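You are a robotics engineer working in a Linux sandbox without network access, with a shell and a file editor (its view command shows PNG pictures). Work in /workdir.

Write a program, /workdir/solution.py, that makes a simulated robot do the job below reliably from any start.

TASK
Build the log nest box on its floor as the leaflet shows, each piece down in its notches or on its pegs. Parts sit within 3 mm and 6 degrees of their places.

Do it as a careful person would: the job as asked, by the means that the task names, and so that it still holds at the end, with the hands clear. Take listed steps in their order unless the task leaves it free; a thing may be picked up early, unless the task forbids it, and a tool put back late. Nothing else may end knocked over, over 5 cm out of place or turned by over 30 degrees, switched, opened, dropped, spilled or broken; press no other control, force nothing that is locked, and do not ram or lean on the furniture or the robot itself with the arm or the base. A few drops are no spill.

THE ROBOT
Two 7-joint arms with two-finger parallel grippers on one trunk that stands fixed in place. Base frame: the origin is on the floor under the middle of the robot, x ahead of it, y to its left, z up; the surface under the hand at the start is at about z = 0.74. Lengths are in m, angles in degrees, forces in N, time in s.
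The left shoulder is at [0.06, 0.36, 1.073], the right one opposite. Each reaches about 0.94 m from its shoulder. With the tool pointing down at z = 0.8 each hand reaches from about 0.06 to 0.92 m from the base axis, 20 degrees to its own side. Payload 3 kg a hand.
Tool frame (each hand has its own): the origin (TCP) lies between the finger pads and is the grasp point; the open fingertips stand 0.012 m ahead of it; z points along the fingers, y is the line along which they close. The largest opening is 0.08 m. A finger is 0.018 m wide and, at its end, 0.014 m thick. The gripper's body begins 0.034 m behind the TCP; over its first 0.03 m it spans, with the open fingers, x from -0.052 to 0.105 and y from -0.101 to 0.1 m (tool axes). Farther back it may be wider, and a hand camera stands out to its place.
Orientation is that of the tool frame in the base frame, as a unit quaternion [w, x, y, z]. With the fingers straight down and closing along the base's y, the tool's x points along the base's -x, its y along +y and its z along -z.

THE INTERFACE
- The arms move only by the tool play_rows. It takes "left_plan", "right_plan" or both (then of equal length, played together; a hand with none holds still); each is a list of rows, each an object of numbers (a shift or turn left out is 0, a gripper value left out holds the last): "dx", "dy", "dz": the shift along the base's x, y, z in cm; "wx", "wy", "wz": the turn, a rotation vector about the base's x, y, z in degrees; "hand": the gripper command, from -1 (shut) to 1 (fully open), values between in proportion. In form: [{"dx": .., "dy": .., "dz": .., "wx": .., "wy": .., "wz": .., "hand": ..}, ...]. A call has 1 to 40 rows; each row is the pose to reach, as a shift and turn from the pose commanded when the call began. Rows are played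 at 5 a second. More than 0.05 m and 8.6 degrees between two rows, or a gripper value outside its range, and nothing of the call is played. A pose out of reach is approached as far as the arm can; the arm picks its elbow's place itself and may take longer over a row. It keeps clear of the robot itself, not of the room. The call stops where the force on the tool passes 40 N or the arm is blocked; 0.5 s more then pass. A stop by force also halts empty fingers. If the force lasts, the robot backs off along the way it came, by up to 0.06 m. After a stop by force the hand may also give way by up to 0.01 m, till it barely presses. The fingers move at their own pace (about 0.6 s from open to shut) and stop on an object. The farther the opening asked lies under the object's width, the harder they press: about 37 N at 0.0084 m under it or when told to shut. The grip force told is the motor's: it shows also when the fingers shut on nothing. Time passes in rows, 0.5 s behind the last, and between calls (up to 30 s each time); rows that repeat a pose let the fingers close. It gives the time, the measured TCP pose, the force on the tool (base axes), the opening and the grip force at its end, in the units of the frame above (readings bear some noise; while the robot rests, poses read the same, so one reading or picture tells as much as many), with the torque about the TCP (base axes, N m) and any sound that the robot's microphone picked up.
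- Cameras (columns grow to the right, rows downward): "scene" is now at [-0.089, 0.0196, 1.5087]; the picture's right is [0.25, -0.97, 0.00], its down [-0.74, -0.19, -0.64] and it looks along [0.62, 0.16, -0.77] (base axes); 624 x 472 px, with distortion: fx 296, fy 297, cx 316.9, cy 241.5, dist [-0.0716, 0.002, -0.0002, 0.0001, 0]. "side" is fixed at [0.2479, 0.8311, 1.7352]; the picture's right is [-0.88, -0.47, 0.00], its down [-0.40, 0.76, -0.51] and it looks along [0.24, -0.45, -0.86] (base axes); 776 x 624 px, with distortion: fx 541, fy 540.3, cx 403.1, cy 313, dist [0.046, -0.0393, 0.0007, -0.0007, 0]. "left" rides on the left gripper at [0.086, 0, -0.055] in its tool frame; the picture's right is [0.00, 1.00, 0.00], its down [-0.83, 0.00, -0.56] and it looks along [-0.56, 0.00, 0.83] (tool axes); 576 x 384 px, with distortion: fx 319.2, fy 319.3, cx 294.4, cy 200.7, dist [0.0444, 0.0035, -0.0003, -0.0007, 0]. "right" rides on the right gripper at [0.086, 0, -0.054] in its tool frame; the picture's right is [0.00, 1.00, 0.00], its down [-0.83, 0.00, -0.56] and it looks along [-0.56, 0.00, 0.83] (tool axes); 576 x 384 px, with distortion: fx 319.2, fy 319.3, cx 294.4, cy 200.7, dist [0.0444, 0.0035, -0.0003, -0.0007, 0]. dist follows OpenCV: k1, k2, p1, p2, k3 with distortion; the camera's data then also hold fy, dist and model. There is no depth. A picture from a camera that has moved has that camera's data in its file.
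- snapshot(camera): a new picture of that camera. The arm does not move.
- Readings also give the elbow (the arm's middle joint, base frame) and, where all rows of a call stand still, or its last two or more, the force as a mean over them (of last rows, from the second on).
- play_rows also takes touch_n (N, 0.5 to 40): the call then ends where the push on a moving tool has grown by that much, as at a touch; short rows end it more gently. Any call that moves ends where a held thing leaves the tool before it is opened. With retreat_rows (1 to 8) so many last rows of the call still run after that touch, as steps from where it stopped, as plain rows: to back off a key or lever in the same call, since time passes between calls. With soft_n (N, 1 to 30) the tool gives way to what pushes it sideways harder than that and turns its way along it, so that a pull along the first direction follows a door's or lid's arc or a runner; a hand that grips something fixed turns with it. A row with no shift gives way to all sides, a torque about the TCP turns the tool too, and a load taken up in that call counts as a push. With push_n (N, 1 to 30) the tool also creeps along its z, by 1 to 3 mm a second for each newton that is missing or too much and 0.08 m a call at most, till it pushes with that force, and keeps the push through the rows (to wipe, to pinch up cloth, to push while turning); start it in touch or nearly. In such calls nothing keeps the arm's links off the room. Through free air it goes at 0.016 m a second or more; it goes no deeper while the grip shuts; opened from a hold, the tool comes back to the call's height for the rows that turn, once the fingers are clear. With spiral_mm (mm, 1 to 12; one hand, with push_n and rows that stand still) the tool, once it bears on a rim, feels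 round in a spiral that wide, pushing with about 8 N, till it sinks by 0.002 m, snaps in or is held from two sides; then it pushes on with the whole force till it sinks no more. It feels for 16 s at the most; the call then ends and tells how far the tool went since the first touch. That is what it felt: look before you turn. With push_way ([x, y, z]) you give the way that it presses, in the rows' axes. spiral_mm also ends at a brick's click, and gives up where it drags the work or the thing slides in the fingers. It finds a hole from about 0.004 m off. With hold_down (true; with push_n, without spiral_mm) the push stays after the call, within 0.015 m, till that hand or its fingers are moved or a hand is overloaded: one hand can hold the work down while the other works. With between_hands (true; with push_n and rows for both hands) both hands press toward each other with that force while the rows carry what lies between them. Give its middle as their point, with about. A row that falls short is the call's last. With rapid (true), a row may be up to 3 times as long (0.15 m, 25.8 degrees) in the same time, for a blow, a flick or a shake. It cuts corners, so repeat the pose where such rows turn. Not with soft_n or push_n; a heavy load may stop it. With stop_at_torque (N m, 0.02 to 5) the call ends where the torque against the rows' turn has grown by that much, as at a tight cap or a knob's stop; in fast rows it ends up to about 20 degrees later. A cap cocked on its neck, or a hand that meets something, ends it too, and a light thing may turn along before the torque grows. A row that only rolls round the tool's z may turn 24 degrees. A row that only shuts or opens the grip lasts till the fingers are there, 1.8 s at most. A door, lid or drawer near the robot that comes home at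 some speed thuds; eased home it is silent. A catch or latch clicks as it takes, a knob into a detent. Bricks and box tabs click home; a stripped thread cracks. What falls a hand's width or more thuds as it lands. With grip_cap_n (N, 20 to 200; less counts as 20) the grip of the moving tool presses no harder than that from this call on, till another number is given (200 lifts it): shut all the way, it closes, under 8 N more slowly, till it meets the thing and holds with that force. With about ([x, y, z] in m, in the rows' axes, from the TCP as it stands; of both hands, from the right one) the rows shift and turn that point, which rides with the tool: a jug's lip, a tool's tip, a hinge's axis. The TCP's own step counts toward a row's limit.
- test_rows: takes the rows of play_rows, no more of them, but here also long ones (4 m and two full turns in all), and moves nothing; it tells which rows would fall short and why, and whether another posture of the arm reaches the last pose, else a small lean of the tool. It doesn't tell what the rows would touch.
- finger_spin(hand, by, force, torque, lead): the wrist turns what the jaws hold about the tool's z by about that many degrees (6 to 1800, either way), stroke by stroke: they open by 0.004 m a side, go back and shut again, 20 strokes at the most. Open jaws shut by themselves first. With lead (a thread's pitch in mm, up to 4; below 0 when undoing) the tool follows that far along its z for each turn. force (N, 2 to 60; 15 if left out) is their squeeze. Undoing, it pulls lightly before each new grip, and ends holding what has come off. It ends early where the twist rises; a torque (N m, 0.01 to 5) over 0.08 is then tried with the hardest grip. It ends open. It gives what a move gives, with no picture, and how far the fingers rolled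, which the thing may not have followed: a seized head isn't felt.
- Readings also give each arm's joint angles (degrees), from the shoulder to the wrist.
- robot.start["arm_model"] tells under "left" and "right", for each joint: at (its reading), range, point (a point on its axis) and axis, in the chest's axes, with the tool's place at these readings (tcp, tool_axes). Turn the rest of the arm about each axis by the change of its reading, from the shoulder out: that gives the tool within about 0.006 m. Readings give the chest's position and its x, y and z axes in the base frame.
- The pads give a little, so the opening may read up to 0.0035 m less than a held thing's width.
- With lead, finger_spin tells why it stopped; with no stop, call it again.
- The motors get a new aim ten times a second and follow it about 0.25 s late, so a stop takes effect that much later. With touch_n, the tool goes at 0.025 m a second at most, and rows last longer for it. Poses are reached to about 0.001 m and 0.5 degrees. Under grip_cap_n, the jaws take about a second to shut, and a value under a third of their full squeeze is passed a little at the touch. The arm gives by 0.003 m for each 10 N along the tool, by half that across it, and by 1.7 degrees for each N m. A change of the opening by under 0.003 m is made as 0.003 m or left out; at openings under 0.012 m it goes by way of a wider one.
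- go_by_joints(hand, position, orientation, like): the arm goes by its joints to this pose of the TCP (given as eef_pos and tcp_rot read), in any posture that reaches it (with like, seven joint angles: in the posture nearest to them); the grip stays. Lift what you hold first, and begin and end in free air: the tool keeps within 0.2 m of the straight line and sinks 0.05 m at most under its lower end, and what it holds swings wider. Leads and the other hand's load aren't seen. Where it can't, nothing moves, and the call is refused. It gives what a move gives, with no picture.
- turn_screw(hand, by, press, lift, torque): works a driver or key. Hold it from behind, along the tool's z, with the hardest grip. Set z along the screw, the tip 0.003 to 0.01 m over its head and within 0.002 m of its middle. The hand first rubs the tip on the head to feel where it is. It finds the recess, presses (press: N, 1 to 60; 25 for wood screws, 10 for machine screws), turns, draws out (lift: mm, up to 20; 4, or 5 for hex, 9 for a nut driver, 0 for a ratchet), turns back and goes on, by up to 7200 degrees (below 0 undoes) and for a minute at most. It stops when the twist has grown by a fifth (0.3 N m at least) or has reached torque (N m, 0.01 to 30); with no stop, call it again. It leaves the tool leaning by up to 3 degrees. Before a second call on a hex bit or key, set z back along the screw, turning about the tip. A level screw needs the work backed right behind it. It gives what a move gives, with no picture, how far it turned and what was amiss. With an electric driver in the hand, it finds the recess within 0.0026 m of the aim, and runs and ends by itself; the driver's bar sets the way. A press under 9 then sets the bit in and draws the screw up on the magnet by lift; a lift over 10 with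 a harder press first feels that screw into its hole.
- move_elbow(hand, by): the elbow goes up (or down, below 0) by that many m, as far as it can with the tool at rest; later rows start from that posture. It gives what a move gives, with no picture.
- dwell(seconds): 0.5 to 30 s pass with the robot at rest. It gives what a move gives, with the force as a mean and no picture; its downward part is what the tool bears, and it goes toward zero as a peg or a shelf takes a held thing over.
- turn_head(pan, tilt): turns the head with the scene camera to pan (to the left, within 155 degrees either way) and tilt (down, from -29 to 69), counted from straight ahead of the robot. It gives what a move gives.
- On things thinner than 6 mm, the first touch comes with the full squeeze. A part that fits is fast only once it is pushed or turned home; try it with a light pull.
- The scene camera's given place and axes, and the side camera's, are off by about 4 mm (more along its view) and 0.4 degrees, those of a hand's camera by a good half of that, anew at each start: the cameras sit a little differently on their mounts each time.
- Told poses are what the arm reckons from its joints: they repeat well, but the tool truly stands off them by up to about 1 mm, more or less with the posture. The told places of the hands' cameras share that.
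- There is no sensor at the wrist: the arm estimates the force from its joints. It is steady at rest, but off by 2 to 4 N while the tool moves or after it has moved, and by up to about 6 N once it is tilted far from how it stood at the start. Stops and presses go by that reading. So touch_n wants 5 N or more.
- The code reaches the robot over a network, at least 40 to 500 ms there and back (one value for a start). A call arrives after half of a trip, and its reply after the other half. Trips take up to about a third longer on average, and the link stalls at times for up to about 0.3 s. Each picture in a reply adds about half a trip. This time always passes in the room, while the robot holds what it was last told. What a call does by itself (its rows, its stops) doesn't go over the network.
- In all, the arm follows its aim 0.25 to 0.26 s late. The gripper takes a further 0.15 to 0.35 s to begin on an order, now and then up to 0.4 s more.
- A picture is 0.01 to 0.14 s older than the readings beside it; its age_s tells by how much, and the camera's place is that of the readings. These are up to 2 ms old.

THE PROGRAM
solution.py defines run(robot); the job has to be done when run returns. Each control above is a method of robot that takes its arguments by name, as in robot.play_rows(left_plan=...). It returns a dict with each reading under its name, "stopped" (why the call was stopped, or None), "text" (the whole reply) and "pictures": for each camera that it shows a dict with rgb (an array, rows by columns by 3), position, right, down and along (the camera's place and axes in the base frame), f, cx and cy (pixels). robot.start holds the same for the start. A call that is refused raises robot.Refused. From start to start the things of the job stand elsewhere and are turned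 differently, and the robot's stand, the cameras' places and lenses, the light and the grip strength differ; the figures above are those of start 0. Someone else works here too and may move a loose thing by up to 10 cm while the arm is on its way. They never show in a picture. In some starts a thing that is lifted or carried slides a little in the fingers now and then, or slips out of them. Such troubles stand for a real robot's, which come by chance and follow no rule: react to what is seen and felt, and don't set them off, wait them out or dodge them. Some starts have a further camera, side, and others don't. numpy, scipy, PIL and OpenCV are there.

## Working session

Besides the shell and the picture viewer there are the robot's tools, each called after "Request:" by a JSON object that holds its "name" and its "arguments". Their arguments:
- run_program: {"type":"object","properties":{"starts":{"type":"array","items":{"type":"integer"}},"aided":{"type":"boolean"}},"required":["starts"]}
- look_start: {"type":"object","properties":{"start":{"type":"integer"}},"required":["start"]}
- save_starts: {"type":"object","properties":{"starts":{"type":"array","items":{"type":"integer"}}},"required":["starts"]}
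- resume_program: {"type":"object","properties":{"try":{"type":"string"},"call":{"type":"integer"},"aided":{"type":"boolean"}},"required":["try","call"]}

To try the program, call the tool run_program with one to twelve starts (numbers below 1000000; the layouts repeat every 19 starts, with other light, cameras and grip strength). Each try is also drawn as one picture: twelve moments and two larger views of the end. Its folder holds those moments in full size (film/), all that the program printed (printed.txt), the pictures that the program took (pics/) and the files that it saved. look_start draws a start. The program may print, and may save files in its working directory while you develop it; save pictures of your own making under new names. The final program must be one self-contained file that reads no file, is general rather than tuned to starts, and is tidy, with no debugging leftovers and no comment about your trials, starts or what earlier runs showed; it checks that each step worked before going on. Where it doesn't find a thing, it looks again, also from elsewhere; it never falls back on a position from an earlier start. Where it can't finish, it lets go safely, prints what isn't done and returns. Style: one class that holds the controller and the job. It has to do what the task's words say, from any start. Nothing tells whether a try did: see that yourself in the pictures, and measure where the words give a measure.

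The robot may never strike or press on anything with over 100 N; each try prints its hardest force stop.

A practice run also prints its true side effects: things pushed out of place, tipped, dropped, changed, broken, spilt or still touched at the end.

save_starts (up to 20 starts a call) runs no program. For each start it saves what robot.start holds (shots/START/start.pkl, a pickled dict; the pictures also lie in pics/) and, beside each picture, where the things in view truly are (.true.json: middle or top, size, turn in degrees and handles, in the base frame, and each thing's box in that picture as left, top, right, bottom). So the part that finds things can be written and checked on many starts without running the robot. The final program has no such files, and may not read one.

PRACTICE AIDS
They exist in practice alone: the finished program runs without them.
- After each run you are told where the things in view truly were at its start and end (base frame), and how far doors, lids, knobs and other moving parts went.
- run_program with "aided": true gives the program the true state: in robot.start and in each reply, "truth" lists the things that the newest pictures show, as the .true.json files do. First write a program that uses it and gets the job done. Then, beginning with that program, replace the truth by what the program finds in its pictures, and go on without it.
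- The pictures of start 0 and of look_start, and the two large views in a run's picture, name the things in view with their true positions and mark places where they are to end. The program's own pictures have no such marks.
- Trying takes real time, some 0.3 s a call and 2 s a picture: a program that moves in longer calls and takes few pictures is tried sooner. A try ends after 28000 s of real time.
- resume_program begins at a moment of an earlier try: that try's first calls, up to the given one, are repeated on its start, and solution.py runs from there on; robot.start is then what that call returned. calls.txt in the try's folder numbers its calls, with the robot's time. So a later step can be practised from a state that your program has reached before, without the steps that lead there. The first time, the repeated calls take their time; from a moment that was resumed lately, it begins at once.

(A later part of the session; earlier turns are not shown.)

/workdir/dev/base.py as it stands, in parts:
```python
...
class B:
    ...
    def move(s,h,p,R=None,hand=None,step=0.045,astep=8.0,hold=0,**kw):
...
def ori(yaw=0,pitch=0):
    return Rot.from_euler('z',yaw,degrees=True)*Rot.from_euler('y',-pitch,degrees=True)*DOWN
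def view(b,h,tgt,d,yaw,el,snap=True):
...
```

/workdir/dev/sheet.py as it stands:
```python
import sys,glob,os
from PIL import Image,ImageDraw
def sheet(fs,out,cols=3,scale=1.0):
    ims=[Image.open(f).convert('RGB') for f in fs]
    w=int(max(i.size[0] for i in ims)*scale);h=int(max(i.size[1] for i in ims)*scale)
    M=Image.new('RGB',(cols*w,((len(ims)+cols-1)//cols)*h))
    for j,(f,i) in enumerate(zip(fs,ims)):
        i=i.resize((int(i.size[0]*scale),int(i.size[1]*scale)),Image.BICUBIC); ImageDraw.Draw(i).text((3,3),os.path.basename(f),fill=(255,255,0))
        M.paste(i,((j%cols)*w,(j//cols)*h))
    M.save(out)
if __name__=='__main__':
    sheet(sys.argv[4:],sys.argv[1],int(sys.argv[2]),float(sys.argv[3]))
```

Request:
{"name": "run_program", "arguments": {"starts": [0,1,2,3,4,5,6,7,8,9]}}

```text
start 0: the program ran to its end; ended at 13 s after 11 calls; force stops 0; side effects: none; picture: runs/005_start0/film.png
truly, at the start (base frame, m): nest box floor middle [0.543, 0.223, 0.755], turned -179.0 degrees; long notched log middle [0.367, 0.389, 0.751], turned -95.0 degrees; long notched log middle [0.431, 0.433, 0.751], turned -92.0 degrees; short notched log middle [0.413, 0.009, 0.751], turned 53.0 degrees; short notched log middle [0.758, -0.043, 0.751], turned -83.0 degrees; long notched log middle [0.482, 0.431, 0.751], turned -84.0 degrees; long notched log middle [0.538, 0.451, 0.751], turned -87.0 degrees; short notched log middle [0.5, 0.0, 0.751], turned 93.0 degrees; short notched log middle [0.562, -0.006, 0.751], turned -94.0 degrees; long notched log middle [0.585, 0.435, 0.751], turned -90.0 degrees; long notched log middle [0.636, 0.469, 0.751], turned 81.0 degrees; short notched log middle [0.513, -0.269, 0.751], turned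 -1.0 degrees; short notched log middle [0.621, 0.003, 0.751], turned -98.0 degrees; long notched log middle [0.685, 0.435, 0.751], turned -90.0 degrees; long notched log middle [0.767, 0.409, 0.751], turned 116.0 degrees; holed gable middle [0.468, -0.116, 0.771], turned -88.0 degrees
truly, at the end (base frame, m): nest box floor middle [0.543, 0.223, 0.755], turned -179.0 degrees; long notched log middle [0.367, 0.389, 0.751], turned -95.0 degrees; long notched log middle [0.431, 0.433, 0.751], turned -92.0 degrees; short notched log middle [0.413, 0.009, 0.751], turned 53.0 degrees; short notched log middle [0.758, -0.043, 0.751], turned -83.0 degrees; long notched log middle [0.482, 0.431, 0.751], turned -84.0 degrees; long notched log middle [0.538, 0.451, 0.751], turned -87.0 degrees; short notched log middle [0.5, 0.0, 0.751], turned 93.0 degrees; short notched log middle [0.562, -0.006, 0.751], turned -94.0 degrees; long notched log middle [0.585, 0.435, 0.751], turned -90.0 degrees; long notched log middle [0.636, 0.469, 0.751], turned 81.0 degrees; short notched log middle [0.513, -0.269, 0.751], turned -1.0 degrees; short notched log middle [0.621, 0.003, 0.751], turned -98.0 degrees; long notched log middle [0.685, 0.435, 0.751], turned -90.0 degrees; long notched log middle [0.767, 0.409, 0.751], turned 116.0 degrees; holed gable middle [0.468, -0.116, 0.771], turned -88.0 degrees
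left [ 0.0001  0.0001 -0.0002] [-8.0, -11.5, -23.0, 126.6, -12.7, 78.3, -25.9] None
right [ 0.0001 -0.0001 -0.0005] [11.7, -20.0, 6.5, 135.7, 7.1, 79.4, 15.6] None
left [ 0.0002 -0.0001 -0.0002] [-7.8, 28.1, -18.9, 77.0, 1.9, 90.7, -25.9] None
right [0.0002 0.0003 0.0002] [8.8, 19.7, 4.2, 87.8, 1.9, 88.3, 12.4] None
left [-0.0003  0.0009  0.0003] [16.2, 19.6, -4.7, 88.0, 4.6, 88.2, 10.7] None
right [-0.0003 -0.0002  0.0003] [-3.7, -4.7, -6.1, 119.7, -3.2, 81.2, -8.7] None
left [ 0.0002 -0.001   0.0004] [22.4, -19.4, -3.2, 135.2, 4.4, 79.7, 18.2] None
right [ 0.0003 -0.0001 -0.0003] [-5.0, -22.1, -6.7, 137.4, -5.4, 80.5, -9.2] None
left hand would fall short: row 2, 3 (row 2: the arm is stretched; short by 0.308 m and 0.0 degrees; another posture of the arm reaches the last pose)
{'stopped': None, 'left hand would fall short': 'row 2, 3 (row 2: the arm is stretched; short by 0.308 m and 0.0 degrees; another posture of the arm reaches the last pose)', 'pictures': {}}

start 1: the program ran to its end; ended at 13 s after 11 calls; force stops 0; side effects: none; picture: runs/005_start1/film.png
truly, at the start (base frame, m): nest box floor middle [0.532, 0.249, 0.755], turned -4.0 degrees; long notched log middle [0.432, 0.498, 0.751], turned -94.0 degrees; long notched log middle [0.485, 0.485, 0.751], turned -90.0 degrees; short notched log middle [0.432, 0.02, 0.751], turned -85.0 degrees; short notched log middle [0.485, 0.021, 0.751], turned -85.0 degrees; long notched log middle [0.534, 0.482, 0.751], turned -87.0 degrees; long notched log middle [0.585, 0.485, 0.751], turned -90.0 degrees; short notched log middle [0.535, 0.049, 0.751], turned -89.0 degrees; short notched log middle [0.592, 0.04, 0.751], turned -91.0 degrees; long notched log middle [0.628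, 0.529, 0.751], turned -89.0 degrees; long notched log middle [0.687, 0.453, 0.751], turned -91.0 degrees; short notched log middle [0.635, 0.035, 0.751], turned -90.0 degrees; short notched log middle [0.69, 0.004, 0.751], turned -81.0 degrees; long notched log middle [0.768, 0.474, 0.751], turned 82.0 degrees; long notched log middle [0.786, 0.631, 0.751], turned -168.0 degrees; holed gable middle [0.63, -0.245, 0.771], turned -129.0 degrees
truly, at the end (base frame, m): nest box floor middle [0.532, 0.249, 0.755], turned -4.0 degrees; long notched log middle [0.432, 0.498, 0.751], turned -94.0 degrees; long notched log middle [0.485, 0.485, 0.751], turned -90.0 degrees; short notched log middle [0.432, 0.02, 0.751], turned -85.0 degrees; short notched log middle [0.485, 0.021, 0.751], turned -85.0 degrees; long notched log middle [0.534, 0.482, 0.751], turned -87.0 degrees; long notched log middle [0.585, 0.485, 0.751], turned -90.0 degrees; short notched log middle [0.535, 0.049, 0.751], turned -89.0 degrees; short notched log middle [0.592, 0.04, 0.751], turned -91.0 degrees; long notched log middle [0.628, 0.529, 0.751], turned -89.0 degrees; long notched log middle [0.687, 0.453, 0.751], turned -91.0 degrees; short notched log middle [0.635, 0.035, 0.751], turned -90.0 degrees; short notched log middle [0.69, 0.004, 0.751], turned -81.0 degrees; long notched log middle [0.768, 0.474, 0.751], turned 82.0 degrees; long notched log middle [0.786, 0.631, 0.751], turned -168.0 degrees; holed gable middle [0.63, -0.245, 0.771], turned -129.0 degrees
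left [-0.0005  0.0001  0.0004] [-13.3, -11.4, -18.1, 126.9, -11.8, 77.9, -26.9] None
right [0.0001 0.     0.0002] [15.8, -19.8, 2.7, 135.5, 6.1, 79.6, 16.3] None
left [ 0.0005 -0.0004  0.0002] [-11.4, 28.0, -14.1, 76.3, 0.0, 91.3, -24.5] None
right [ 0.0004 -0.0004 -0.0002] [12.2, 19.7, 0.0, 87.8, 3.5, 88.2, 11.6] None
left [-0.0001  0.0002 -0.0004] [12.5, 19.8, -0.2, 87.7, 3.3, 88.4, 11.6] None
right [-0.0006  0.0004  0.0001] [0.2, -5.2, -9.8, 120.3, -3.7, 80.5, -8.4] None
left [-0.0001  0.     -0.0003] [15.4, -19.9, 3.2, 135.6, 6.1, 79.3, 16.3] None
right [ 0.0003  0.0003 -0.0002] [-1.3, -22.4, -9.9, 137.5, -6.8, 80.6, -8.0] None
left hand would fall short: row 2, 3 (row 2: the arm is stretched; short by 0.305 m and 0.0 degrees; another posture of the arm reaches the last pose)
{'stopped': None, 'left hand would fall short': 'row 2, 3 (row 2: the arm is stretched; short by 0.305 m and 0.0 degrees; another posture of the arm reaches the last pose)', 'pictures': {}}

start 2: the program ran to its end; ended at 14 s after 11 calls; force stops 0; side effects: none; picture: runs/005_start2/film.png
truly, at the start (base frame, m): nest box floor middle [0.573, 0.088, 0.755], turned -6.0 degrees; long notched log middle [0.425, 0.402, 0.751], turned -94.0 degrees; long notched log middle [0.484, 0.337, 0.751], turned -94.0 degrees; short notched log middle [0.48, -0.073, 0.751], turned -12.0 degrees; short notched log middle [0.414, 0.09, 0.751], turned 94.0 degrees; long notched log middle [0.539, 0.344, 0.751], turned -89.0 degrees; long notched log middle [0.585, 0.335, 0.751], turned -90.0 degrees; short notched log middle [0.709, -0.126, 0.751], turned -112.0 degrees; short notched log middle [0.592, -0.144, 0.751], turned -89.0 degrees; long notched log middle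 [0.636, 0.301, 0.751], turned -93.0 degrees; long notched log middle [0.687, 0.334, 0.751], turned -87.0 degrees; short notched log middle [0.635, -0.115, 0.751], turned -90.0 degrees; short notched log middle [0.844, -0.183, 0.751], turned 118.0 degrees; long notched log middle [0.741, 0.343, 0.751], turned -87.0 degrees; long notched log middle [0.804, 0.32, 0.751], turned -89.0 degrees; holed gable middle [0.55, -0.283, 0.771], turned -85.0 degrees
truly, at the end (base frame, m): nest box floor middle [0.573, 0.088, 0.755], turned -6.0 degrees; long notched log middle [0.425, 0.402, 0.751], turned -94.0 degrees; long notched log middle [0.484, 0.337, 0.751], turned -94.0 degrees; short notched log middle [0.48, -0.073, 0.751], turned -12.0 degrees; short notched log middle [0.414, 0.09, 0.751], turned 94.0 degrees; long notched log middle [0.539, 0.344, 0.751], turned -89.0 degrees; long notched log middle [0.585, 0.335, 0.751], turned -90.0 degrees; short notched log middle [0.709, -0.126, 0.751], turned -112.0 degrees; short notched log middle [0.592, -0.144, 0.751], turned -89.0 degrees; long notched log middle [0.636, 0.301, 0.751], turned -93.0 degrees; long notched log middle [0.687, 0.334, 0.751], turned -87.0 degrees; short notched log middle [0.635, -0.115, 0.751], turned -90.0 degrees; short notched log middle [0.844, -0.183, 0.751], turned 118.0 degrees; long notched log middle [0.741, 0.343, 0.751], turned -87.0 degrees; long notched log middle [0.804, 0.32, 0.751], turned -89.0 degrees; holed gable middle [0.55, -0.283, 0.771], turned -85.0 degrees
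left [-0.      0.      0.0004] [-5.5, -11.9, -25.4, 126.6, -13.3, 78.4, -25.5] None
right [-0.0005  0.0001 -0.0002] [8.8, -20.2, 9.2, 135.6, 7.8, 79.6, 14.6] None
left [-0.     -0.0003 -0.0016] [-6.1, 28.4, -21.2, 77.1, 2.9, 90.8, -26.5] None
right [ 0.0009 -0.0002 -0.0006] [6.4, 19.9, 7.0, 87.7, 1.4, 88.3, 13.0] None
left [ 0.0001 -0.0005  0.0011] [20.9, 20.0, -10.4, 87.6, 6.5, 88.6, 9.7] None
right [-0.0007  0.0002  0.0004] [-6.4, -5.0, -3.5, 120.1, -3.0, 80.8, -9.0] None
left [-0.0002  0.0006 -0.    ] [24.6, -19.9, -5.3, 135.6, 3.7, 79.3, 18.8] None
right [-0.0003  0.0001  0.0001] [-7.5, -22.2, -4.4, 137.5, -4.8, 80.4, -10.0] None
left hand would fall short: row 2, 3 (row 2: the arm is stretched; short by 0.305 m and 0.0 degrees; another posture of the arm reaches the last pose)
{'stopped': None, 'left hand would fall short': 'row 2, 3 (row 2: the arm is stretched; short by 0.305 m and 0.0 degrees; another posture of the arm reaches the last pose)', 'pictures': {}}

start 3: the program ran to its end; ended at 15 s after 11 calls; force stops 0; side effects: none; picture: runs/005_start3/film.png
truly, at the start (base frame, m): nest box floor middle [0.585, 0.262, 0.755], turned 175.0 degrees; long notched log middle [0.414, 0.359, 0.751], turned 81.0 degrees; long notched log middle [0.473, 0.512, 0.751], turned -91.0 degrees; short notched log middle [0.421, 0.118, 0.751], turned -88.0 degrees; short notched log middle [0.479, 0.024, 0.751], turned -89.0 degrees; long notched log middle [0.517, 0.469, 0.751], turned -88.0 degrees; long notched log middle [0.584, 0.49, 0.751], turned -95.0 degrees; short notched log middle [0.531, 0.043, 0.751], turned -95.0 degrees; short notched log middle [0.585, 0.073, 0.751], turned -89.0 degrees; long notched log middle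 [0.639, 0.47, 0.751], turned -89.0 degrees; long notched log middle [0.685, 0.485, 0.751], turned -90.0 degrees; short notched log middle [0.663, 0.039, 0.751], turned -71.0 degrees; short notched log middle [0.798, -0.004, 0.751], turned -96.0 degrees; long notched log middle [0.759, 0.425, 0.751], turned -106.0 degrees; long notched log middle [0.62, 0.638, 0.751], turned 163.0 degrees; holed gable middle [0.451, -0.179, 0.771], turned -158.0 degrees
truly, at the end (base frame, m): nest box floor middle [0.585, 0.262, 0.755], turned 175.0 degrees; long notched log middle [0.414, 0.359, 0.751], turned 81.0 degrees; long notched log middle [0.473, 0.512, 0.751], turned -91.0 degrees; short notched log middle [0.421, 0.118, 0.751], turned -88.0 degrees; short notched log middle [0.479, 0.024, 0.751], turned -89.0 degrees; long notched log middle [0.517, 0.469, 0.751], turned -88.0 degrees; long notched log middle [0.584, 0.49, 0.751], turned -95.0 degrees; short notched log middle [0.531, 0.043, 0.751], turned -95.0 degrees; short notched log middle [0.585, 0.073, 0.751], turned -89.0 degrees; long notched log middle [0.639, 0.47, 0.751], turned -89.0 degrees; long notched log middle [0.685, 0.485, 0.751], turned -90.0 degrees; short notched log middle [0.663, 0.039, 0.751], turned -71.0 degrees; short notched log middle [0.798, -0.004, 0.751], turned -96.0 degrees; long notched log middle [0.759, 0.425, 0.751], turned -106.0 degrees; long notched log middle [0.62, 0.638, 0.751], turned 163.0 degrees; holed gable middle [0.451, -0.179, 0.771], turned -158.0 degrees
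left [-0.      0.0001  0.0003] [-11.6, -11.3, -19.6, 126.6, -12.1, 78.2, -26.5] None
right [ 0.0001  0.     -0.0001] [14.7, -19.9, 3.7, 135.7, 6.4, 79.3, 16.1] None
left [ 0.0003 -0.0011 -0.001 ] [-10.2, 27.8, -15.5, 77.0, 0.4, 90.7, -25.0] None
right [-0.0002  0.0001 -0.0002] [11.4, 19.8, 1.1, 87.6, 2.7, 88.6, 12.1] None
left [-0.0001  0.0003  0.0007] [13.4, 19.4, -1.5, 88.1, 4.0, 88.0, 11.2] None
right [-0.0001 -0.0004 -0.    ] [-0.8, -5.2, -8.9, 120.3, -3.6, 80.3, -8.5] None
left [-0.0005  0.0005 -0.    ] [16.4, -19.8, 2.3, 135.5, 5.8, 79.6, 16.6] None
right [-0.      0.0009  0.0001] [-2.3, -22.3, -9.1, 137.4, -6.1, 80.7, -8.5] None
left hand would fall short: row 2, 3 (row 2: the arm is stretched; short by 0.306 m and 0.0 degrees; another posture of the arm reaches the last pose)
{'stopped': None, 'left hand would fall short': 'row 2, 3 (row 2: the arm is stretched; short by 0.306 m and 0.0 degrees; another posture of the arm reaches the last pose)', 'pictures': {}}

start 4: the program ran to its end; ended at 13 s after 11 calls; force stops 0; side effects: none; picture: runs/005_start4/film.png
truly, at the start (base frame, m): nest box floor middle [0.431, 0.179, 0.755], turned -173.0 degrees; long notched log middle [0.331, 0.463, 0.751], turned -88.0 degrees; long notched log middle [0.413, 0.445, 0.751], turned -86.0 degrees; short notched log middle [0.341, -0.038, 0.751], turned -88.0 degrees; short notched log middle [0.395, -0.045, 0.751], turned -91.0 degrees; long notched log middle [0.402, 0.306, 0.751], turned 1.0 degrees; long notched log middle [0.49, 0.451, 0.751], turned -94.0 degrees; short notched log middle [0.441, -0.03, 0.751], turned -91.0 degrees; short notched log middle [0.485, -0.015, 0.751], turned -90.0 degrees; long notched log middle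 [0.543, 0.429, 0.751], turned -91.0 degrees; long notched log middle [0.585, 0.435, 0.751], turned -90.0 degrees; short notched log middle [0.533, -0.024, 0.751], turned -94.0 degrees; short notched log middle [0.61, 0.02, 0.751], turned -104.0 degrees; long notched log middle [0.635, 0.435, 0.751], turned -90.0 degrees; long notched log middle [0.763, 0.546, 0.751], turned 148.0 degrees; holed gable middle [0.428, -0.264, 0.771], turned 60.0 degrees
truly, at the end (base frame, m): nest box floor middle [0.431, 0.179, 0.755], turned -173.0 degrees; long notched log middle [0.331, 0.463, 0.751], turned -88.0 degrees; long notched log middle [0.413, 0.445, 0.751], turned -86.0 degrees; short notched log middle [0.341, -0.038, 0.751], turned -88.0 degrees; short notched log middle [0.395, -0.045, 0.751], turned -91.0 degrees; long notched log middle [0.402, 0.306, 0.751], turned 1.0 degrees; long notched log middle [0.49, 0.451, 0.751], turned -94.0 degrees; short notched log middle [0.441, -0.03, 0.751], turned -91.0 degrees; short notched log middle [0.485, -0.015, 0.751], turned -90.0 degrees; long notched log middle [0.543, 0.429, 0.751], turned -91.0 degrees; long notched log middle [0.585, 0.435, 0.751], turned -90.0 degrees; short notched log middle [0.533, -0.024, 0.751], turned -94.0 degrees; short notched log middle [0.61, 0.02, 0.751], turned -104.0 degrees; long notched log middle [0.635, 0.435, 0.751], turned -90.0 degrees; long notched log middle [0.763, 0.546, 0.751], turned 148.0 degrees; holed gable middle [0.428, -0.264, 0.771], turned 60.0 degrees
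left [-0.0002 -0.0001  0.0001] [-7.4, -11.8, -23.6, 126.8, -12.9, 78.2, -25.8] None
right [ 0.0001 -0.0002  0.0001] [11.0, -19.9, 7.1, 135.4, 7.4, 79.7, 14.9] None
left [ 0.0003 -0.0005 -0.0006] [-7.4, 28.4, -19.5, 76.7, 2.1, 90.9, -26.0] None
right [ 0.0001 -0.0001 -0.    ] [8.3, 19.9, 4.9, 87.6, 1.6, 88.4, 12.8] None
left [-0.      0.0006 -0.    ] [16.6, 19.7, -5.3, 87.8, 5.0, 88.3, 10.5] None
right [-0.0008  0.     -0.0001] [-4.4, -5.1, -5.6, 120.3, -3.0, 80.5, -8.7] None
left [-0.0001 -0.0001  0.0005] [23.6, -19.9, -4.3, 135.5, 4.1, 79.4, 18.4] None
right [0.0009 0.0002 0.0003] [-5.6, -22.2, -6.2, 137.4, -5.2, 80.3, -9.3] None
left hand would fall short: row 2, 3 (row 2: the arm is stretched; short by 0.306 m and 0.0 degrees; another posture of the arm reaches the last pose)
{'stopped': None, 'left hand would fall short': 'row 2, 3 (row 2: the arm is stretched; short by 0.306 m and 0.0 degrees; another posture of the arm reaches the last pose)', 'pictures': {}}

start 5: the program ran to its end; ended at 12 s after 11 calls; force stops 0; side effects: none; picture: runs/005_start5/film.png
truly, at the start (base frame, m): nest box floor middle [0.54, 0.119, 0.755], turned 169.0 degrees; long notched log middle [0.418, 0.331, 0.751], turned -88.0 degrees; long notched log middle [0.485, 0.335, 0.751], turned -90.0 degrees; short notched log middle [0.441, -0.156, 0.751], turned -92.0 degrees; short notched log middle [0.493, -0.118, 0.751], turned -87.0 degrees; long notched log middle [0.535, 0.335, 0.751], turned -90.0 degrees; long notched log middle [0.585, 0.335, 0.751], turned -90.0 degrees; short notched log middle [0.544, -0.124, 0.751], turned -89.0 degrees; short notched log middle [0.6, -0.129, 0.751], turned 78.0 degrees; long notched log middle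 [0.635, 0.335, 0.751], turned -90.0 degrees; long notched log middle [0.674, 0.434, 0.751], turned 90.0 degrees; short notched log middle [0.732, -0.076, 0.751], turned 8.0 degrees; short notched log middle [0.802, -0.214, 0.751], turned 84.0 degrees; long notched log middle [0.734, 0.328, 0.751], turned -88.0 degrees; long notched log middle [0.903, 0.352, 0.751], turned 90.0 degrees; holed gable middle [0.436, -0.328, 0.771], turned -17.0 degrees
truly, at the end (base frame, m): nest box floor middle [0.54, 0.119, 0.755], turned 169.0 degrees; long notched log middle [0.418, 0.331, 0.751], turned -88.0 degrees; long notched log middle [0.485, 0.335, 0.751], turned -90.0 degrees; short notched log middle [0.441, -0.156, 0.751], turned -92.0 degrees; short notched log middle [0.493, -0.118, 0.751], turned -87.0 degrees; long notched log middle [0.535, 0.335, 0.751], turned -90.0 degrees; long notched log middle [0.585, 0.335, 0.751], turned -90.0 degrees; short notched log middle [0.544, -0.124, 0.751], turned -89.0 degrees; short notched log middle [0.6, -0.129, 0.751], turned 78.0 degrees; long notched log middle [0.635, 0.335, 0.751], turned -90.0 degrees; long notched log middle [0.674, 0.434, 0.751], turned 90.0 degrees; short notched log middle [0.732, -0.076, 0.751], turned 8.0 degrees; short notched log middle [0.802, -0.214, 0.751], turned 84.0 degrees; long notched log middle [0.734, 0.328, 0.751], turned -88.0 degrees; long notched log middle [0.903, 0.352, 0.751], turned 90.0 degrees; holed gable middle [0.436, -0.328, 0.771], turned -17.0 degrees
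left [-0.0002 -0.0001  0.0002] [-7.3, -11.9, -23.7, 126.9, -13.0, 78.1, -26.0] None
right [-0.0003 -0.0004 -0.0001] [8.1, -20.0, 9.9, 135.4, 7.9, 79.9, 14.6] None
left [-0.0007 -0.0004 -0.0002] [-7.5, 28.3, -19.5, 76.7, 2.5, 91.1, -26.1] None
right [-0.0003  0.0003  0.0001] [5.7, 19.8, 7.8, 87.9, 1.3, 88.1, 13.2] None
left [ 0.0007  0.0004 -0.0001] [19.8, 20.0, -9.1, 87.5, 6.1, 88.6, 10.1] None
right [0.0004 0.0002 0.0004] [-7.1, -4.9, -2.8, 120.0, -3.0, 80.6, -9.0] None
left [-0.0001  0.0001  0.0001] [23.5, -19.7, -4.3, 135.5, 3.9, 79.5, 18.4] None
right [ 0.0002  0.     -0.0007] [-8.2, -22.1, -3.8, 137.6, -4.7, 80.2, -10.1] None
left hand would fall short: row 2, 3 (row 2: the arm is stretched; short by 0.305 m and 0.0 degrees; another posture of the arm reaches the last pose)
{'stopped': None, 'left hand would fall short': 'row 2, 3 (row 2: the arm is stretched; short by 0.305 m and 0.0 degrees; another posture of the arm reaches the last pose)', 'pictures': {}}

start 6: the program ran to its end; ended at 12 s after 11 calls; force stops 0; side effects: none; picture: runs/005_start6/film.png
truly, at the start (base frame, m): nest box floor middle [0.531, 0.176, 0.755], turned -175.0 degrees; long notched log middle [0.422, 0.382, 0.751], turned -83.0 degrees; long notched log middle [0.483, 0.389, 0.751], turned -85.0 degrees; short notched log middle [0.481, -0.032, 0.751], turned -82.0 degrees; short notched log middle [0.51, -0.327, 0.751], turned -21.0 degrees; long notched log middle [0.531, 0.4, 0.751], turned -90.0 degrees; long notched log middle [0.591, 0.395, 0.751], turned -91.0 degrees; short notched log middle [0.539, -0.042, 0.751], turned -94.0 degrees; short notched log middle [0.593, -0.055, 0.751], turned -93.0 degrees; long notched log middle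 [0.635, 0.385, 0.751], turned -90.0 degrees; long notched log middle [0.686, 0.364, 0.751], turned 95.0 degrees; short notched log middle [0.641, -0.026, 0.751], turned -88.0 degrees; short notched log middle [0.689, -0.063, 0.751], turned -93.0 degrees; long notched log middle [0.634, 0.536, 0.751], turned -179.0 degrees; long notched log middle [0.798, 0.391, 0.751], turned 58.0 degrees; holed gable middle [0.596, -0.171, 0.771], turned -89.0 degrees
truly, at the end (base frame, m): nest box floor middle [0.531, 0.176, 0.755], turned -175.0 degrees; long notched log middle [0.422, 0.382, 0.751], turned -83.0 degrees; long notched log middle [0.483, 0.389, 0.751], turned -85.0 degrees; short notched log middle [0.481, -0.032, 0.751], turned -82.0 degrees; short notched log middle [0.51, -0.327, 0.751], turned -21.0 degrees; long notched log middle [0.531, 0.4, 0.751], turned -90.0 degrees; long notched log middle [0.591, 0.395, 0.751], turned -91.0 degrees; short notched log middle [0.539, -0.042, 0.751], turned -94.0 degrees; short notched log middle [0.593, -0.055, 0.751], turned -93.0 degrees; long notched log middle [0.635, 0.385, 0.751], turned -90.0 degrees; long notched log middle [0.686, 0.364, 0.751], turned 95.0 degrees; short notched log middle [0.641, -0.026, 0.751], turned -88.0 degrees; short notched log middle [0.689, -0.063, 0.751], turned -93.0 degrees; long notched log middle [0.634, 0.536, 0.751], turned -179.0 degrees; long notched log middle [0.798, 0.391, 0.751], turned 58.0 degrees; holed gable middle [0.596, -0.171, 0.771], turned -89.0 degrees
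left [-0.0004  0.0002  0.0005] [-10.2, -11.4, -20.9, 126.6, -12.4, 78.3, -26.3] None
right [-0.0003 -0.0004 -0.0002] [11.6, -20.1, 6.7, 135.7, 7.0, 79.5, 15.5] None
left [ 0.0011 -0.001  -0.0015] [-9.3, 28.0, -16.8, 76.8, 1.0, 90.8, -25.3] None
right [ 0.0009  0.0005 -0.0007] [8.7, 20.0, 4.4, 87.4, 1.8, 88.5, 12.4] None
left [-0.0007  0.0004  0.0008] [14.6, 19.4, -2.7, 88.1, 4.1, 88.2, 11.2] None
right [-0.0009 -0.0001  0.0005] [-4.0, -4.9, -6.0, 119.9, -3.1, 81.1, -8.9] None
left [-0.0006  0.0005  0.0002] [19.9, -19.9, -1.0, 135.6, 4.8, 79.3, 17.5] None
right [-0.     -0.0003  0.0003] [-5.3, -22.4, -6.6, 137.6, -5.4, 80.3, -9.4] None
left hand would fall short: row 2, 3 (row 2: the arm is stretched; short by 0.306 m and 0.0 degrees; another posture of the arm reaches the last pose)
{'stopped': None, 'left hand would fall short': 'row 2, 3 (row 2: the arm is stretched; short by 0.306 m and 0.0 degrees; another posture of the arm reaches the last pose)', 'pictures': {}}

start 7: the program ran to its end; ended at 10 s after 11 calls; force stops 0; side effects: none; picture: runs/005_start7/film.png
truly, at the start (base frame, m): nest box floor middle [0.404, 0.238, 0.755], turned 91.0 degrees; long notched log middle [0.262, 0.513, 0.751], turned -91.0 degrees; long notched log middle [0.321, 0.486, 0.751], turned -91.0 degrees; short notched log middle [0.263, 0.102, 0.751], turned 102.0 degrees; short notched log middle [0.318, 0.022, 0.751], turned -91.0 degrees; long notched log middle [0.368, 0.477, 0.751], turned -92.0 degrees; long notched log middle [0.436, 0.498, 0.751], turned -91.0 degrees; short notched log middle [0.395, -0.267, 0.751], turned 3.0 degrees; short notched log middle [0.41, 0.023, 0.751], turned -63.0 degrees; long notched log middle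 [0.483, 0.507, 0.751], turned -86.0 degrees; long notched log middle [0.531, 0.424, 0.751], turned -91.0 degrees; short notched log middle [0.485, 0.035, 0.751], turned -90.0 degrees; short notched log middle [0.535, 0.035, 0.751], turned -90.0 degrees; long notched log middle [0.591, 0.466, 0.751], turned -78.0 degrees; long notched log middle [0.682, 0.452, 0.751], turned 84.0 degrees; holed gable middle [0.66, -0.174, 0.771], turned -91.0 degrees
truly, at the end (base frame, m): nest box floor middle [0.404, 0.238, 0.755], turned 91.0 degrees; long notched log middle [0.262, 0.513, 0.751], turned -91.0 degrees; long notched log middle [0.321, 0.486, 0.751], turned -91.0 degrees; short notched log middle [0.263, 0.102, 0.751], turned 102.0 degrees; short notched log middle [0.318, 0.022, 0.751], turned -91.0 degrees; long notched log middle [0.368, 0.477, 0.751], turned -92.0 degrees; long notched log middle [0.436, 0.498, 0.751], turned -91.0 degrees; short notched log middle [0.395, -0.267, 0.751], turned 3.0 degrees; short notched log middle [0.41, 0.023, 0.751], turned -63.0 degrees; long notched log middle [0.483, 0.507, 0.751], turned -86.0 degrees; long notched log middle [0.531, 0.424, 0.751], turned -91.0 degrees; short notched log middle [0.485, 0.035, 0.751], turned -90.0 degrees; short notched log middle [0.535, 0.035, 0.751], turned -90.0 degrees; long notched log middle [0.591, 0.466, 0.751], turned -78.0 degrees; long notched log middle [0.682, 0.452, 0.751], turned 84.0 degrees; holed gable middle [0.66, -0.174, 0.771], turned -91.0 degrees
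left [-0.0004 -0.0003 -0.0001] [-13.5, -11.3, -17.9, 126.8, -11.7, 78.1, -27.0] None
right [-0.      0.0001  0.0003] [15.7, -19.8, 2.9, 135.5, 5.9, 79.5, 16.4] None
left [ 0.0002  0.     -0.0004] [-11.6, 27.7, -13.8, 76.9, -0.2, 90.7, -24.9] None
right [-0.0002  0.0001 -0.0002] [12.1, 19.6, 0.2, 87.9, 3.3, 88.1, 12.1] None
left [-0.0002 -0.0004  0.0003] [12.4, 19.7, 0.0, 87.7, 3.0, 88.4, 11.9] None
right [ 0.0003 -0.0004  0.0005] [0.0, -5.0, -9.7, 120.0, -3.5, 80.7, -8.8] None
left [ 0.0002  0.0002 -0.0003] [15.2, -19.8, 3.3, 135.6, 6.2, 79.4, 16.2] None
right [ 0.0002 -0.0003 -0.0007] [-1.6, -22.2, -9.7, 137.3, -6.6, 80.8, -7.9] None
left hand would fall short: row 2, 3 (row 2: the arm is stretched; short by 0.306 m and 0.0 degrees; another posture of the arm reaches the last pose)
{'stopped': None, 'left hand would fall short': 'row 2, 3 (row 2: the arm is stretched; short by 0.306 m and 0.0 degrees; another posture of the arm reaches the last pose)', 'pictures': {}}

start 8: the program ran to its end; ended at 12 s after 11 calls; force stops 0; side effects: none; picture: runs/005_start8/film.png
truly, at the start (base frame, m): nest box floor middle [0.597, 0.28, 0.755], turned -174.0 degrees; long notched log middle [0.425, 0.55, 0.751], turned -81.0 degrees; long notched log middle [0.497, 0.534, 0.751], turned -90.0 degrees; short notched log middle [0.425, 0.168, 0.751], turned 79.0 degrees; short notched log middle [0.531, 0.073, 0.751], turned -77.0 degrees; long notched log middle [0.535, 0.535, 0.751], turned -90.0 degrees; long notched log middle [0.629, 0.495, 0.751], turned -88.0 degrees; short notched log middle [0.715, -0.157, 0.751], turned -29.0 degrees; short notched log middle [0.592, 0.076, 0.751], turned -90.0 degrees; long notched log middle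 [0.754, 0.706, 0.751], turned 84.0 degrees; long notched log middle [0.696, 0.55, 0.751], turned -85.0 degrees; short notched log middle [0.637, 0.066, 0.751], turned -88.0 degrees; short notched log middle [0.707, 0.088, 0.751], turned -83.0 degrees; long notched log middle [0.606, 0.705, 0.751], turned -9.0 degrees; long notched log middle [0.877, 0.628, 0.751], turned 98.0 degrees; holed gable middle [0.531, -0.073, 0.771], turned -61.0 degrees
truly, at the end (base frame, m): nest box floor middle [0.597, 0.28, 0.755], turned -174.0 degrees; long notched log middle [0.425, 0.55, 0.751], turned -81.0 degrees; long notched log middle [0.497, 0.534, 0.751], turned -90.0 degrees; short notched log middle [0.425, 0.168, 0.751], turned 79.0 degrees; short notched log middle [0.531, 0.073, 0.751], turned -77.0 degrees; long notched log middle [0.535, 0.535, 0.751], turned -90.0 degrees; long notched log middle [0.629, 0.495, 0.751], turned -88.0 degrees; short notched log middle [0.715, -0.157, 0.751], turned -29.0 degrees; short notched log middle [0.592, 0.076, 0.751], turned -90.0 degrees; long notched log middle [0.754, 0.706, 0.751], turned 84.0 degrees; long notched log middle [0.696, 0.55, 0.751], turned -85.0 degrees; short notched log middle [0.637, 0.066, 0.751], turned -88.0 degrees; short notched log middle [0.707, 0.088, 0.751], turned -83.0 degrees; long notched log middle [0.606, 0.705, 0.751], turned -9.0 degrees; long notched log middle [0.877, 0.628, 0.751], turned 98.0 degrees; holed gable middle [0.531, -0.073, 0.771], turned -61.0 degrees
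left [-0.0002  0.     -0.    ] [-12.7, -11.1, -18.6, 126.6, -11.9, 78.3, -26.9] None
right [-0.0006  0.0001  0.0001] [17.9, -19.9, 0.9, 135.6, 5.4, 79.4, 16.8] None
left [ 0.0004 -0.0001  0.0001] [-11.1, 27.7, -14.6, 76.9, 0.2, 90.6, -24.6] None
right [ 0.0004 -0.0001 -0.0006] [13.8, 19.8, -1.9, 87.7, 4.0, 88.2, 11.5] None
left [-0.0005 -0.0001 -0.0002] [12.8, 19.4, -0.6, 88.2, 3.3, 87.9, 11.6] None
right [ 0.0001 -0.0002  0.0003] [2.0, -4.9, -11.7, 119.9, -3.6, 80.8, -8.2] None
left [-0.0004  0.0004  0.0002] [15.7, -19.6, 2.8, 135.3, 6.0, 79.9, 16.4] None
right [-0.0004  0.0009 -0.0003] [0.4, -22.6, -11.4, 137.6, -7.2, 80.7, -7.7] None
left hand would fall short: row 2, 3 (row 2: the arm is stretched; short by 0.307 m and 0.0 degrees; another posture of the arm reaches the last pose)
{'stopped': None, 'left hand would fall short': 'row 2, 3 (row 2: the arm is stretched; short by 0.307 m and 0.0 degrees; another posture of the arm reaches the last pose)', 'pictures': {}}

start 9: the program ran to its end; ended at 14 s after 11 calls; force stops 0; side effects: none; picture: runs/005_start9/film.png
truly, at the start (base frame, m): nest box floor middle [0.5, 0.134, 0.755], turned -169.0 degrees; long notched log middle [0.373, 0.39, 0.751], turned -84.0 degrees; long notched log middle [0.438, 0.349, 0.751], turned -95.0 degrees; short notched log middle [0.359, -0.166, 0.751], turned 101.0 degrees; short notched log middle [0.495, -0.216, 0.751], turned 175.0 degrees; long notched log middle [0.513, 0.394, 0.751], turned -102.0 degrees; long notched log middle [0.788, 0.367, 0.751], turned -86.0 degrees; short notched log middle [0.456, -0.059, 0.751], turned -62.0 degrees; short notched log middle [0.544, -0.062, 0.751], turned -88.0 degrees; long notched log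 middle [0.587, 0.381, 0.751], turned -94.0 degrees; long notched log middle [0.639, 0.389, 0.751], turned -91.0 degrees; short notched log middle [0.585, -0.065, 0.751], turned -90.0 degrees; short notched log middle [0.644, -0.067, 0.751], turned -101.0 degrees; long notched log middle [0.68, 0.371, 0.751], turned -89.0 degrees; long notched log middle [0.732, 0.401, 0.751], turned -93.0 degrees; holed gable middle [0.54, -0.269, 0.771], turned -92.0 degrees
truly, at the end (base frame, m): nest box floor middle [0.5, 0.134, 0.755], turned -169.0 degrees; long notched log middle [0.373, 0.39, 0.751], turned -84.0 degrees; long notched log middle [0.438, 0.349, 0.751], turned -95.0 degrees; short notched log middle [0.359, -0.166, 0.751], turned 101.0 degrees; short notched log middle [0.495, -0.216, 0.751], turned 175.0 degrees; long notched log middle [0.513, 0.394, 0.751], turned -102.0 degrees; long notched log middle [0.788, 0.367, 0.751], turned -86.0 degrees; short notched log middle [0.456, -0.059, 0.751], turned -62.0 degrees; short notched log middle [0.544, -0.062, 0.751], turned -88.0 degrees; long notched log middle [0.587, 0.381, 0.751], turned -94.0 degrees; long notched log middle [0.639, 0.389, 0.751], turned -91.0 degrees; short notched log middle [0.585, -0.065, 0.751], turned -90.0 degrees; short notched log middle [0.644, -0.067, 0.751], turned -101.0 degrees; long notched log middle [0.68, 0.371, 0.751], turned -89.0 degrees; long notched log middle [0.732, 0.401, 0.751], turned -93.0 degrees; holed gable middle [0.54, -0.269, 0.771], turned -92.0 degrees
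left [-0.0005  0.     -0.    ] [-11.5, -11.4, -19.8, 126.8, -12.3, 78.2, -26.4] None
right [-0.0001  0.0006  0.0001] [8.0, -20.1, 10.0, 135.5, 8.2, 79.8, 14.5] None
left [-0.     -0.0001  0.0003] [-10.4, 28.0, -15.7, 76.5, 0.8, 91.2, -25.4] None
right [ 0.0002 -0.0007 -0.0001] [5.6, 19.8, 7.8, 87.9, 1.0, 88.1, 13.3] None
left [ 0.0006 -0.0001 -0.0005] [13.7, 19.8, -1.7, 87.8, 3.8, 88.2, 11.5] None
right [-0.0001  0.0008 -0.0002] [-7.2, -5.0, -2.7, 120.1, -3.0, 80.6, -8.9] None
left [-0.0007  0.0004 -0.    ] [18.8, -19.9, 0.1, 135.6, 5.2, 79.5, 17.4] None
right [-0.0002 -0.0008  0.0001] [-8.2, -22.0, -3.7, 137.5, -4.8, 80.4, -10.5] None
left hand would fall short: row 2, 3 (row 2: the arm is stretched; short by 0.305 m and 0.0 degrees; another posture of the arm reaches the last pose)
{'stopped': None, 'left hand would fall short': 'row 2, 3 (row 2: the arm is stretched; short by 0.305 m and 0.0 degrees; another posture of the arm reaches the last pose)', 'pictures': {}}
```

```bash
cd /workdir; python3 - <<'E'
import re,numpy as np
s=None
for l in open('alltrue.txt'):
    if l.startswith('=='): s=int(l.split()[2]); continue
    m=re.match(r'\s+(.*?) (\[.*?\]) (\[.*?\]) (\S+)',l); c=eval(m[2]); 
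    dl=np.hypot(c[0]-.06,c[1]-.36); dr=np.hypot(c[0]-.06,c[1]+.36)
    if 'floor' in m[1]: print(s,'floor',c[:2],m[4],'dl %.2f dr %.2f'%(dl,dr))
    elif min(dl,dr)>0.77 or min(dl,dr)<0.28: print(s,'   ',m[1],c[:2],m[4],'dl %.3f dr %.3f'%(dl,dr))
E
python3 dev/sheet.py v/a.png 4 0.8 $(for s in 0 7 8; do ls runs/005_start$s/pics/*{left,right}.png | grep -v 000_ | sort | sed -n '1p;3p;5p;4p'; done)
```

```text
0 floor [0.543, 0.223] -179.0 dl 0.50 dr 0.76
1     long notched log [0.786, 0.631] -168.0 dl 0.775 dr 1.228
1 floor [0.532, 0.249] -4.0 dl 0.48 dr 0.77
2 floor [0.573, 0.088] -6.0 dl 0.58 dr 0.68
2     short notched log [0.844, -0.183] 118.0 dl 0.954 dr 0.804
3 floor [0.585, 0.262] 175.0 dl 0.53 dr 0.81
3     short notched log [0.798, -0.004] -96.0 dl 0.823 dr 0.819
4 floor [0.431, 0.179] -173.0 dl 0.41 dr 0.65
5     long notched log [0.903, 0.352] 90.0 dl 0.843 dr 1.103
5 floor [0.54, 0.119] 169.0 dl 0.54 dr 0.68
6 floor [0.531, 0.176] -175.0 dl 0.51 dr 0.71
7     long notched log [0.262, 0.513] -91.0 dl 0.253 dr 0.896
7 floor [0.404, 0.238] 91.0 dl 0.36 dr 0.69
8     long notched log [0.754, 0.706] 84.0 dl 0.775 dr 1.272
8     long notched log [0.877, 0.628] 98.0 dl 0.860 dr 1.282
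8 floor [0.597, 0.28] -174.0 dl 0.54 dr 0.84
9 floor [0.5, 0.134] -169.0 dl 0.49 dr 0.66
10 floor [0.579, 0.116] 177.0 dl 0.57 dr 0.70
11     long notched log [0.321, 0.393] -92.0 dl 0.263 dr 0.797
11 floor [0.423, 0.147] 92.0 dl 0.42 dr 0.62
11     short notched log [0.79, -0.111] 84.0 dl 0.869 dr 0.771
12     long notched log [0.338, 0.372] -91.0 dl 0.278 dr 0.783
12 floor [0.474, 0.168] -179.0 dl 0.46 dr 0.67
13     long notched log [0.838, 0.421] -98.0 dl 0.780 dr 1.102
13 floor [0.622, 0.187] -90.0 dl 0.59 dr 0.78
14     long notched log [0.277, 0.41] -97.0 dl 0.223 dr 0.800
14     long notched log [0.335, 0.387] -85.0 dl 0.276 dr 0.796
14 floor [0.352, 0.156] 77.0 dl 0.36 dr 0.59
15     long notched log [0.844, 0.347] -165.0 dl 0.784 dr 1.056
15 floor [0.506, 0.141] 162.0 dl 0.50 dr 0.67
16 floor [0.517, 0.168] 174.0 dl 0.50 dr 0.70
17     long notched log [0.834, 0.39] -82.0 dl 0.775 dr 1.078
17 floor [0.571, 0.121] -173.0 dl 0.56 dr 0.70
18     long notched log [0.871, 0.445] 94.0 dl 0.815 dr 1.143
18 floor [0.568, 0.19] 168.0 dl 0.54 dr 0.75
18     short notched log [0.809, -0.061] -87.0 dl 0.859 dr 0.806
```

View /workdir/v/a.png

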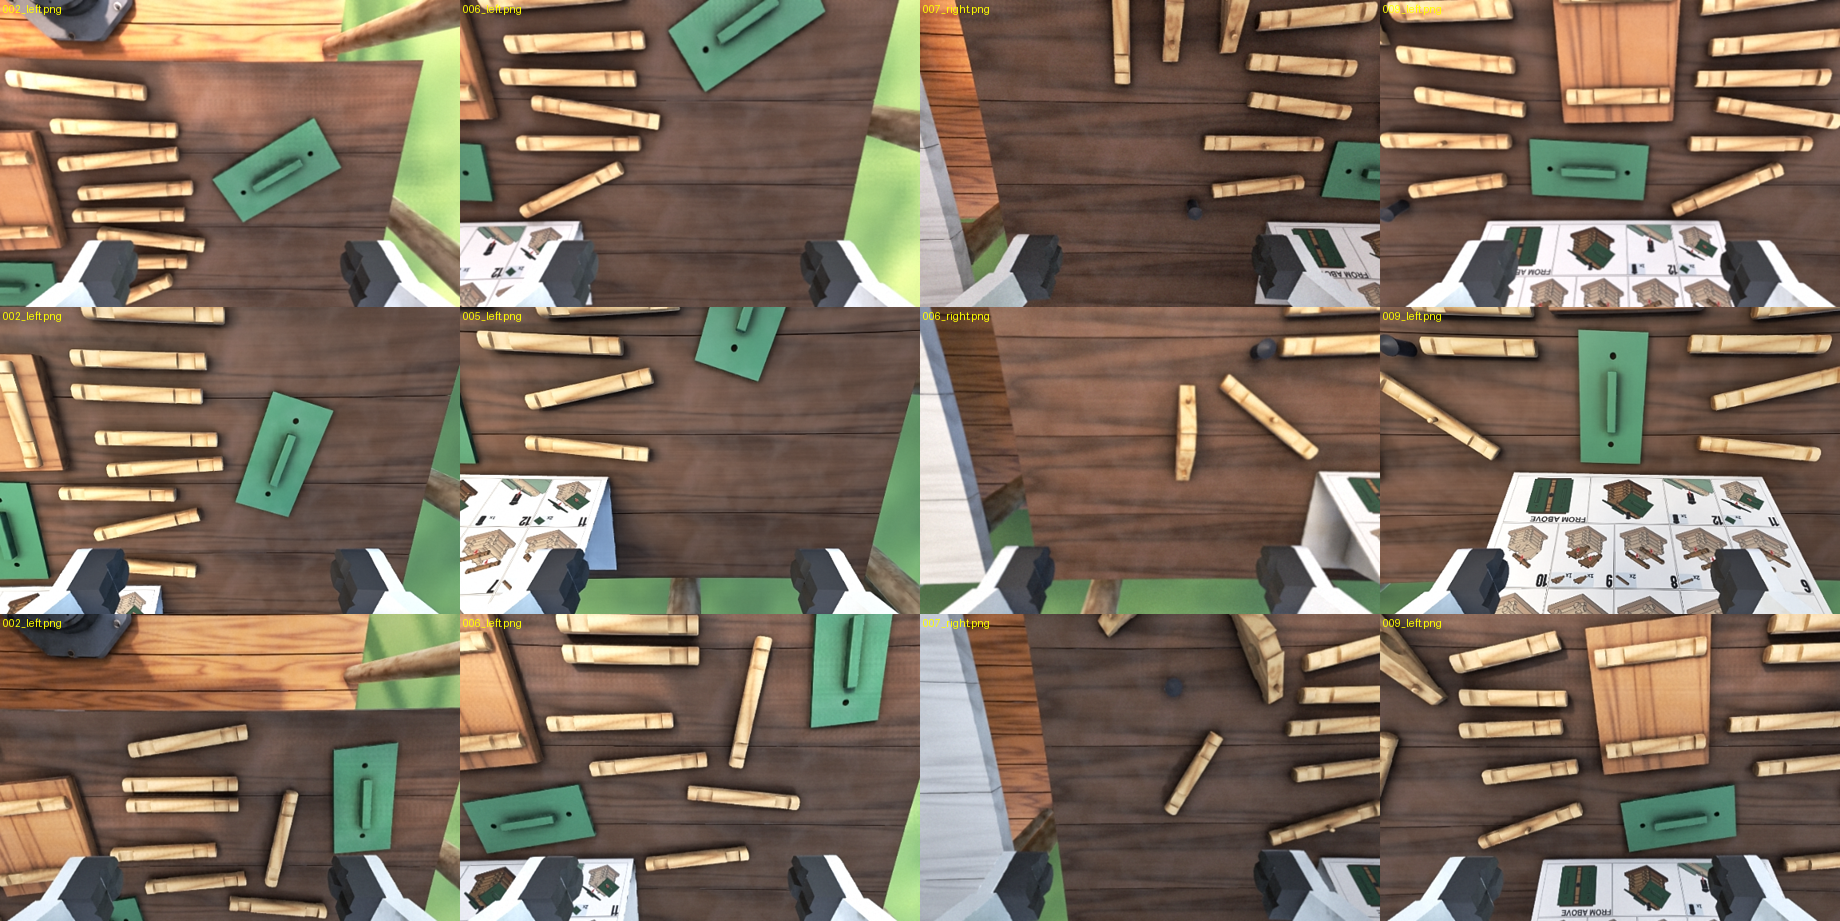

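```bash
cd /workdir; cat dev/base.py > solution.py; cat >> solution.py <<'E'
def run(robot):
    b=B(robot)
    hv=lambda w:w/0.04-1
    def pick(h,x,y,z,yaw,w=0.036):
        b.move(h,[x,y,0.87],ori(yaw),hand=hv(w)); robot.snapshot(camera=h)
        b.move(h,[x,y,z+0.025]); b.move(h,[x,y,z],step=0.008,hold=1)
        o=b.move(h,[x,y,z],hand=-1,hold=3); print('grip',o[h+'_gripper_force'])
        b.move(h,[x,y,0.85],hold=1); robot.snapshot(camera=h)
    def put(h,x,y,z,yaw):
        b.move(h,[x,y,0.86],ori(yaw)); b.move(h,[x,y,z+0.02]); b.move(h,[x,y,z+0.0005],step=0.006,hold=1)
        b.move(h,[x,y,z],hand=hv(0.036),hold=2); b.move(h,[x,y,0.88])
    pick('right',0.7995,-0.151,0.762,0,0.05)
    b.move('right',[0.5,-0.05,1.0],ori(0))
    view(b,'left',[0.5,-0.05,1.04],0.33,-90,0)
    b.move('right',[0.5,-0.05,1.0],ori(90)); robot.snapshot(camera='left')
    view(b,'left',[0.5,-0.05,1.01],0.17,-90,-5)
    b.move('right',[0.5,-0.05,1.0],ori(90,70)); robot.snapshot(camera='left')
    b.move('left',[0.45,0.45,1.0],ori(-60))
    put('right',0.62,-0.3,0.762,0)
    pick('right',0.468,-0.116,0.789,2); put('right',0.468,-0.116,0.789,2)
    pick('left',0.367,0.3885,0.7545,-95); put('left',0.367,0.3885,0.7545,-95)
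    pick('left',0.5087,0.690,0.7595,-57.2); put('left',0.5087,0.690,0.7595,-57.2)
E
```

```text
(no output)
```

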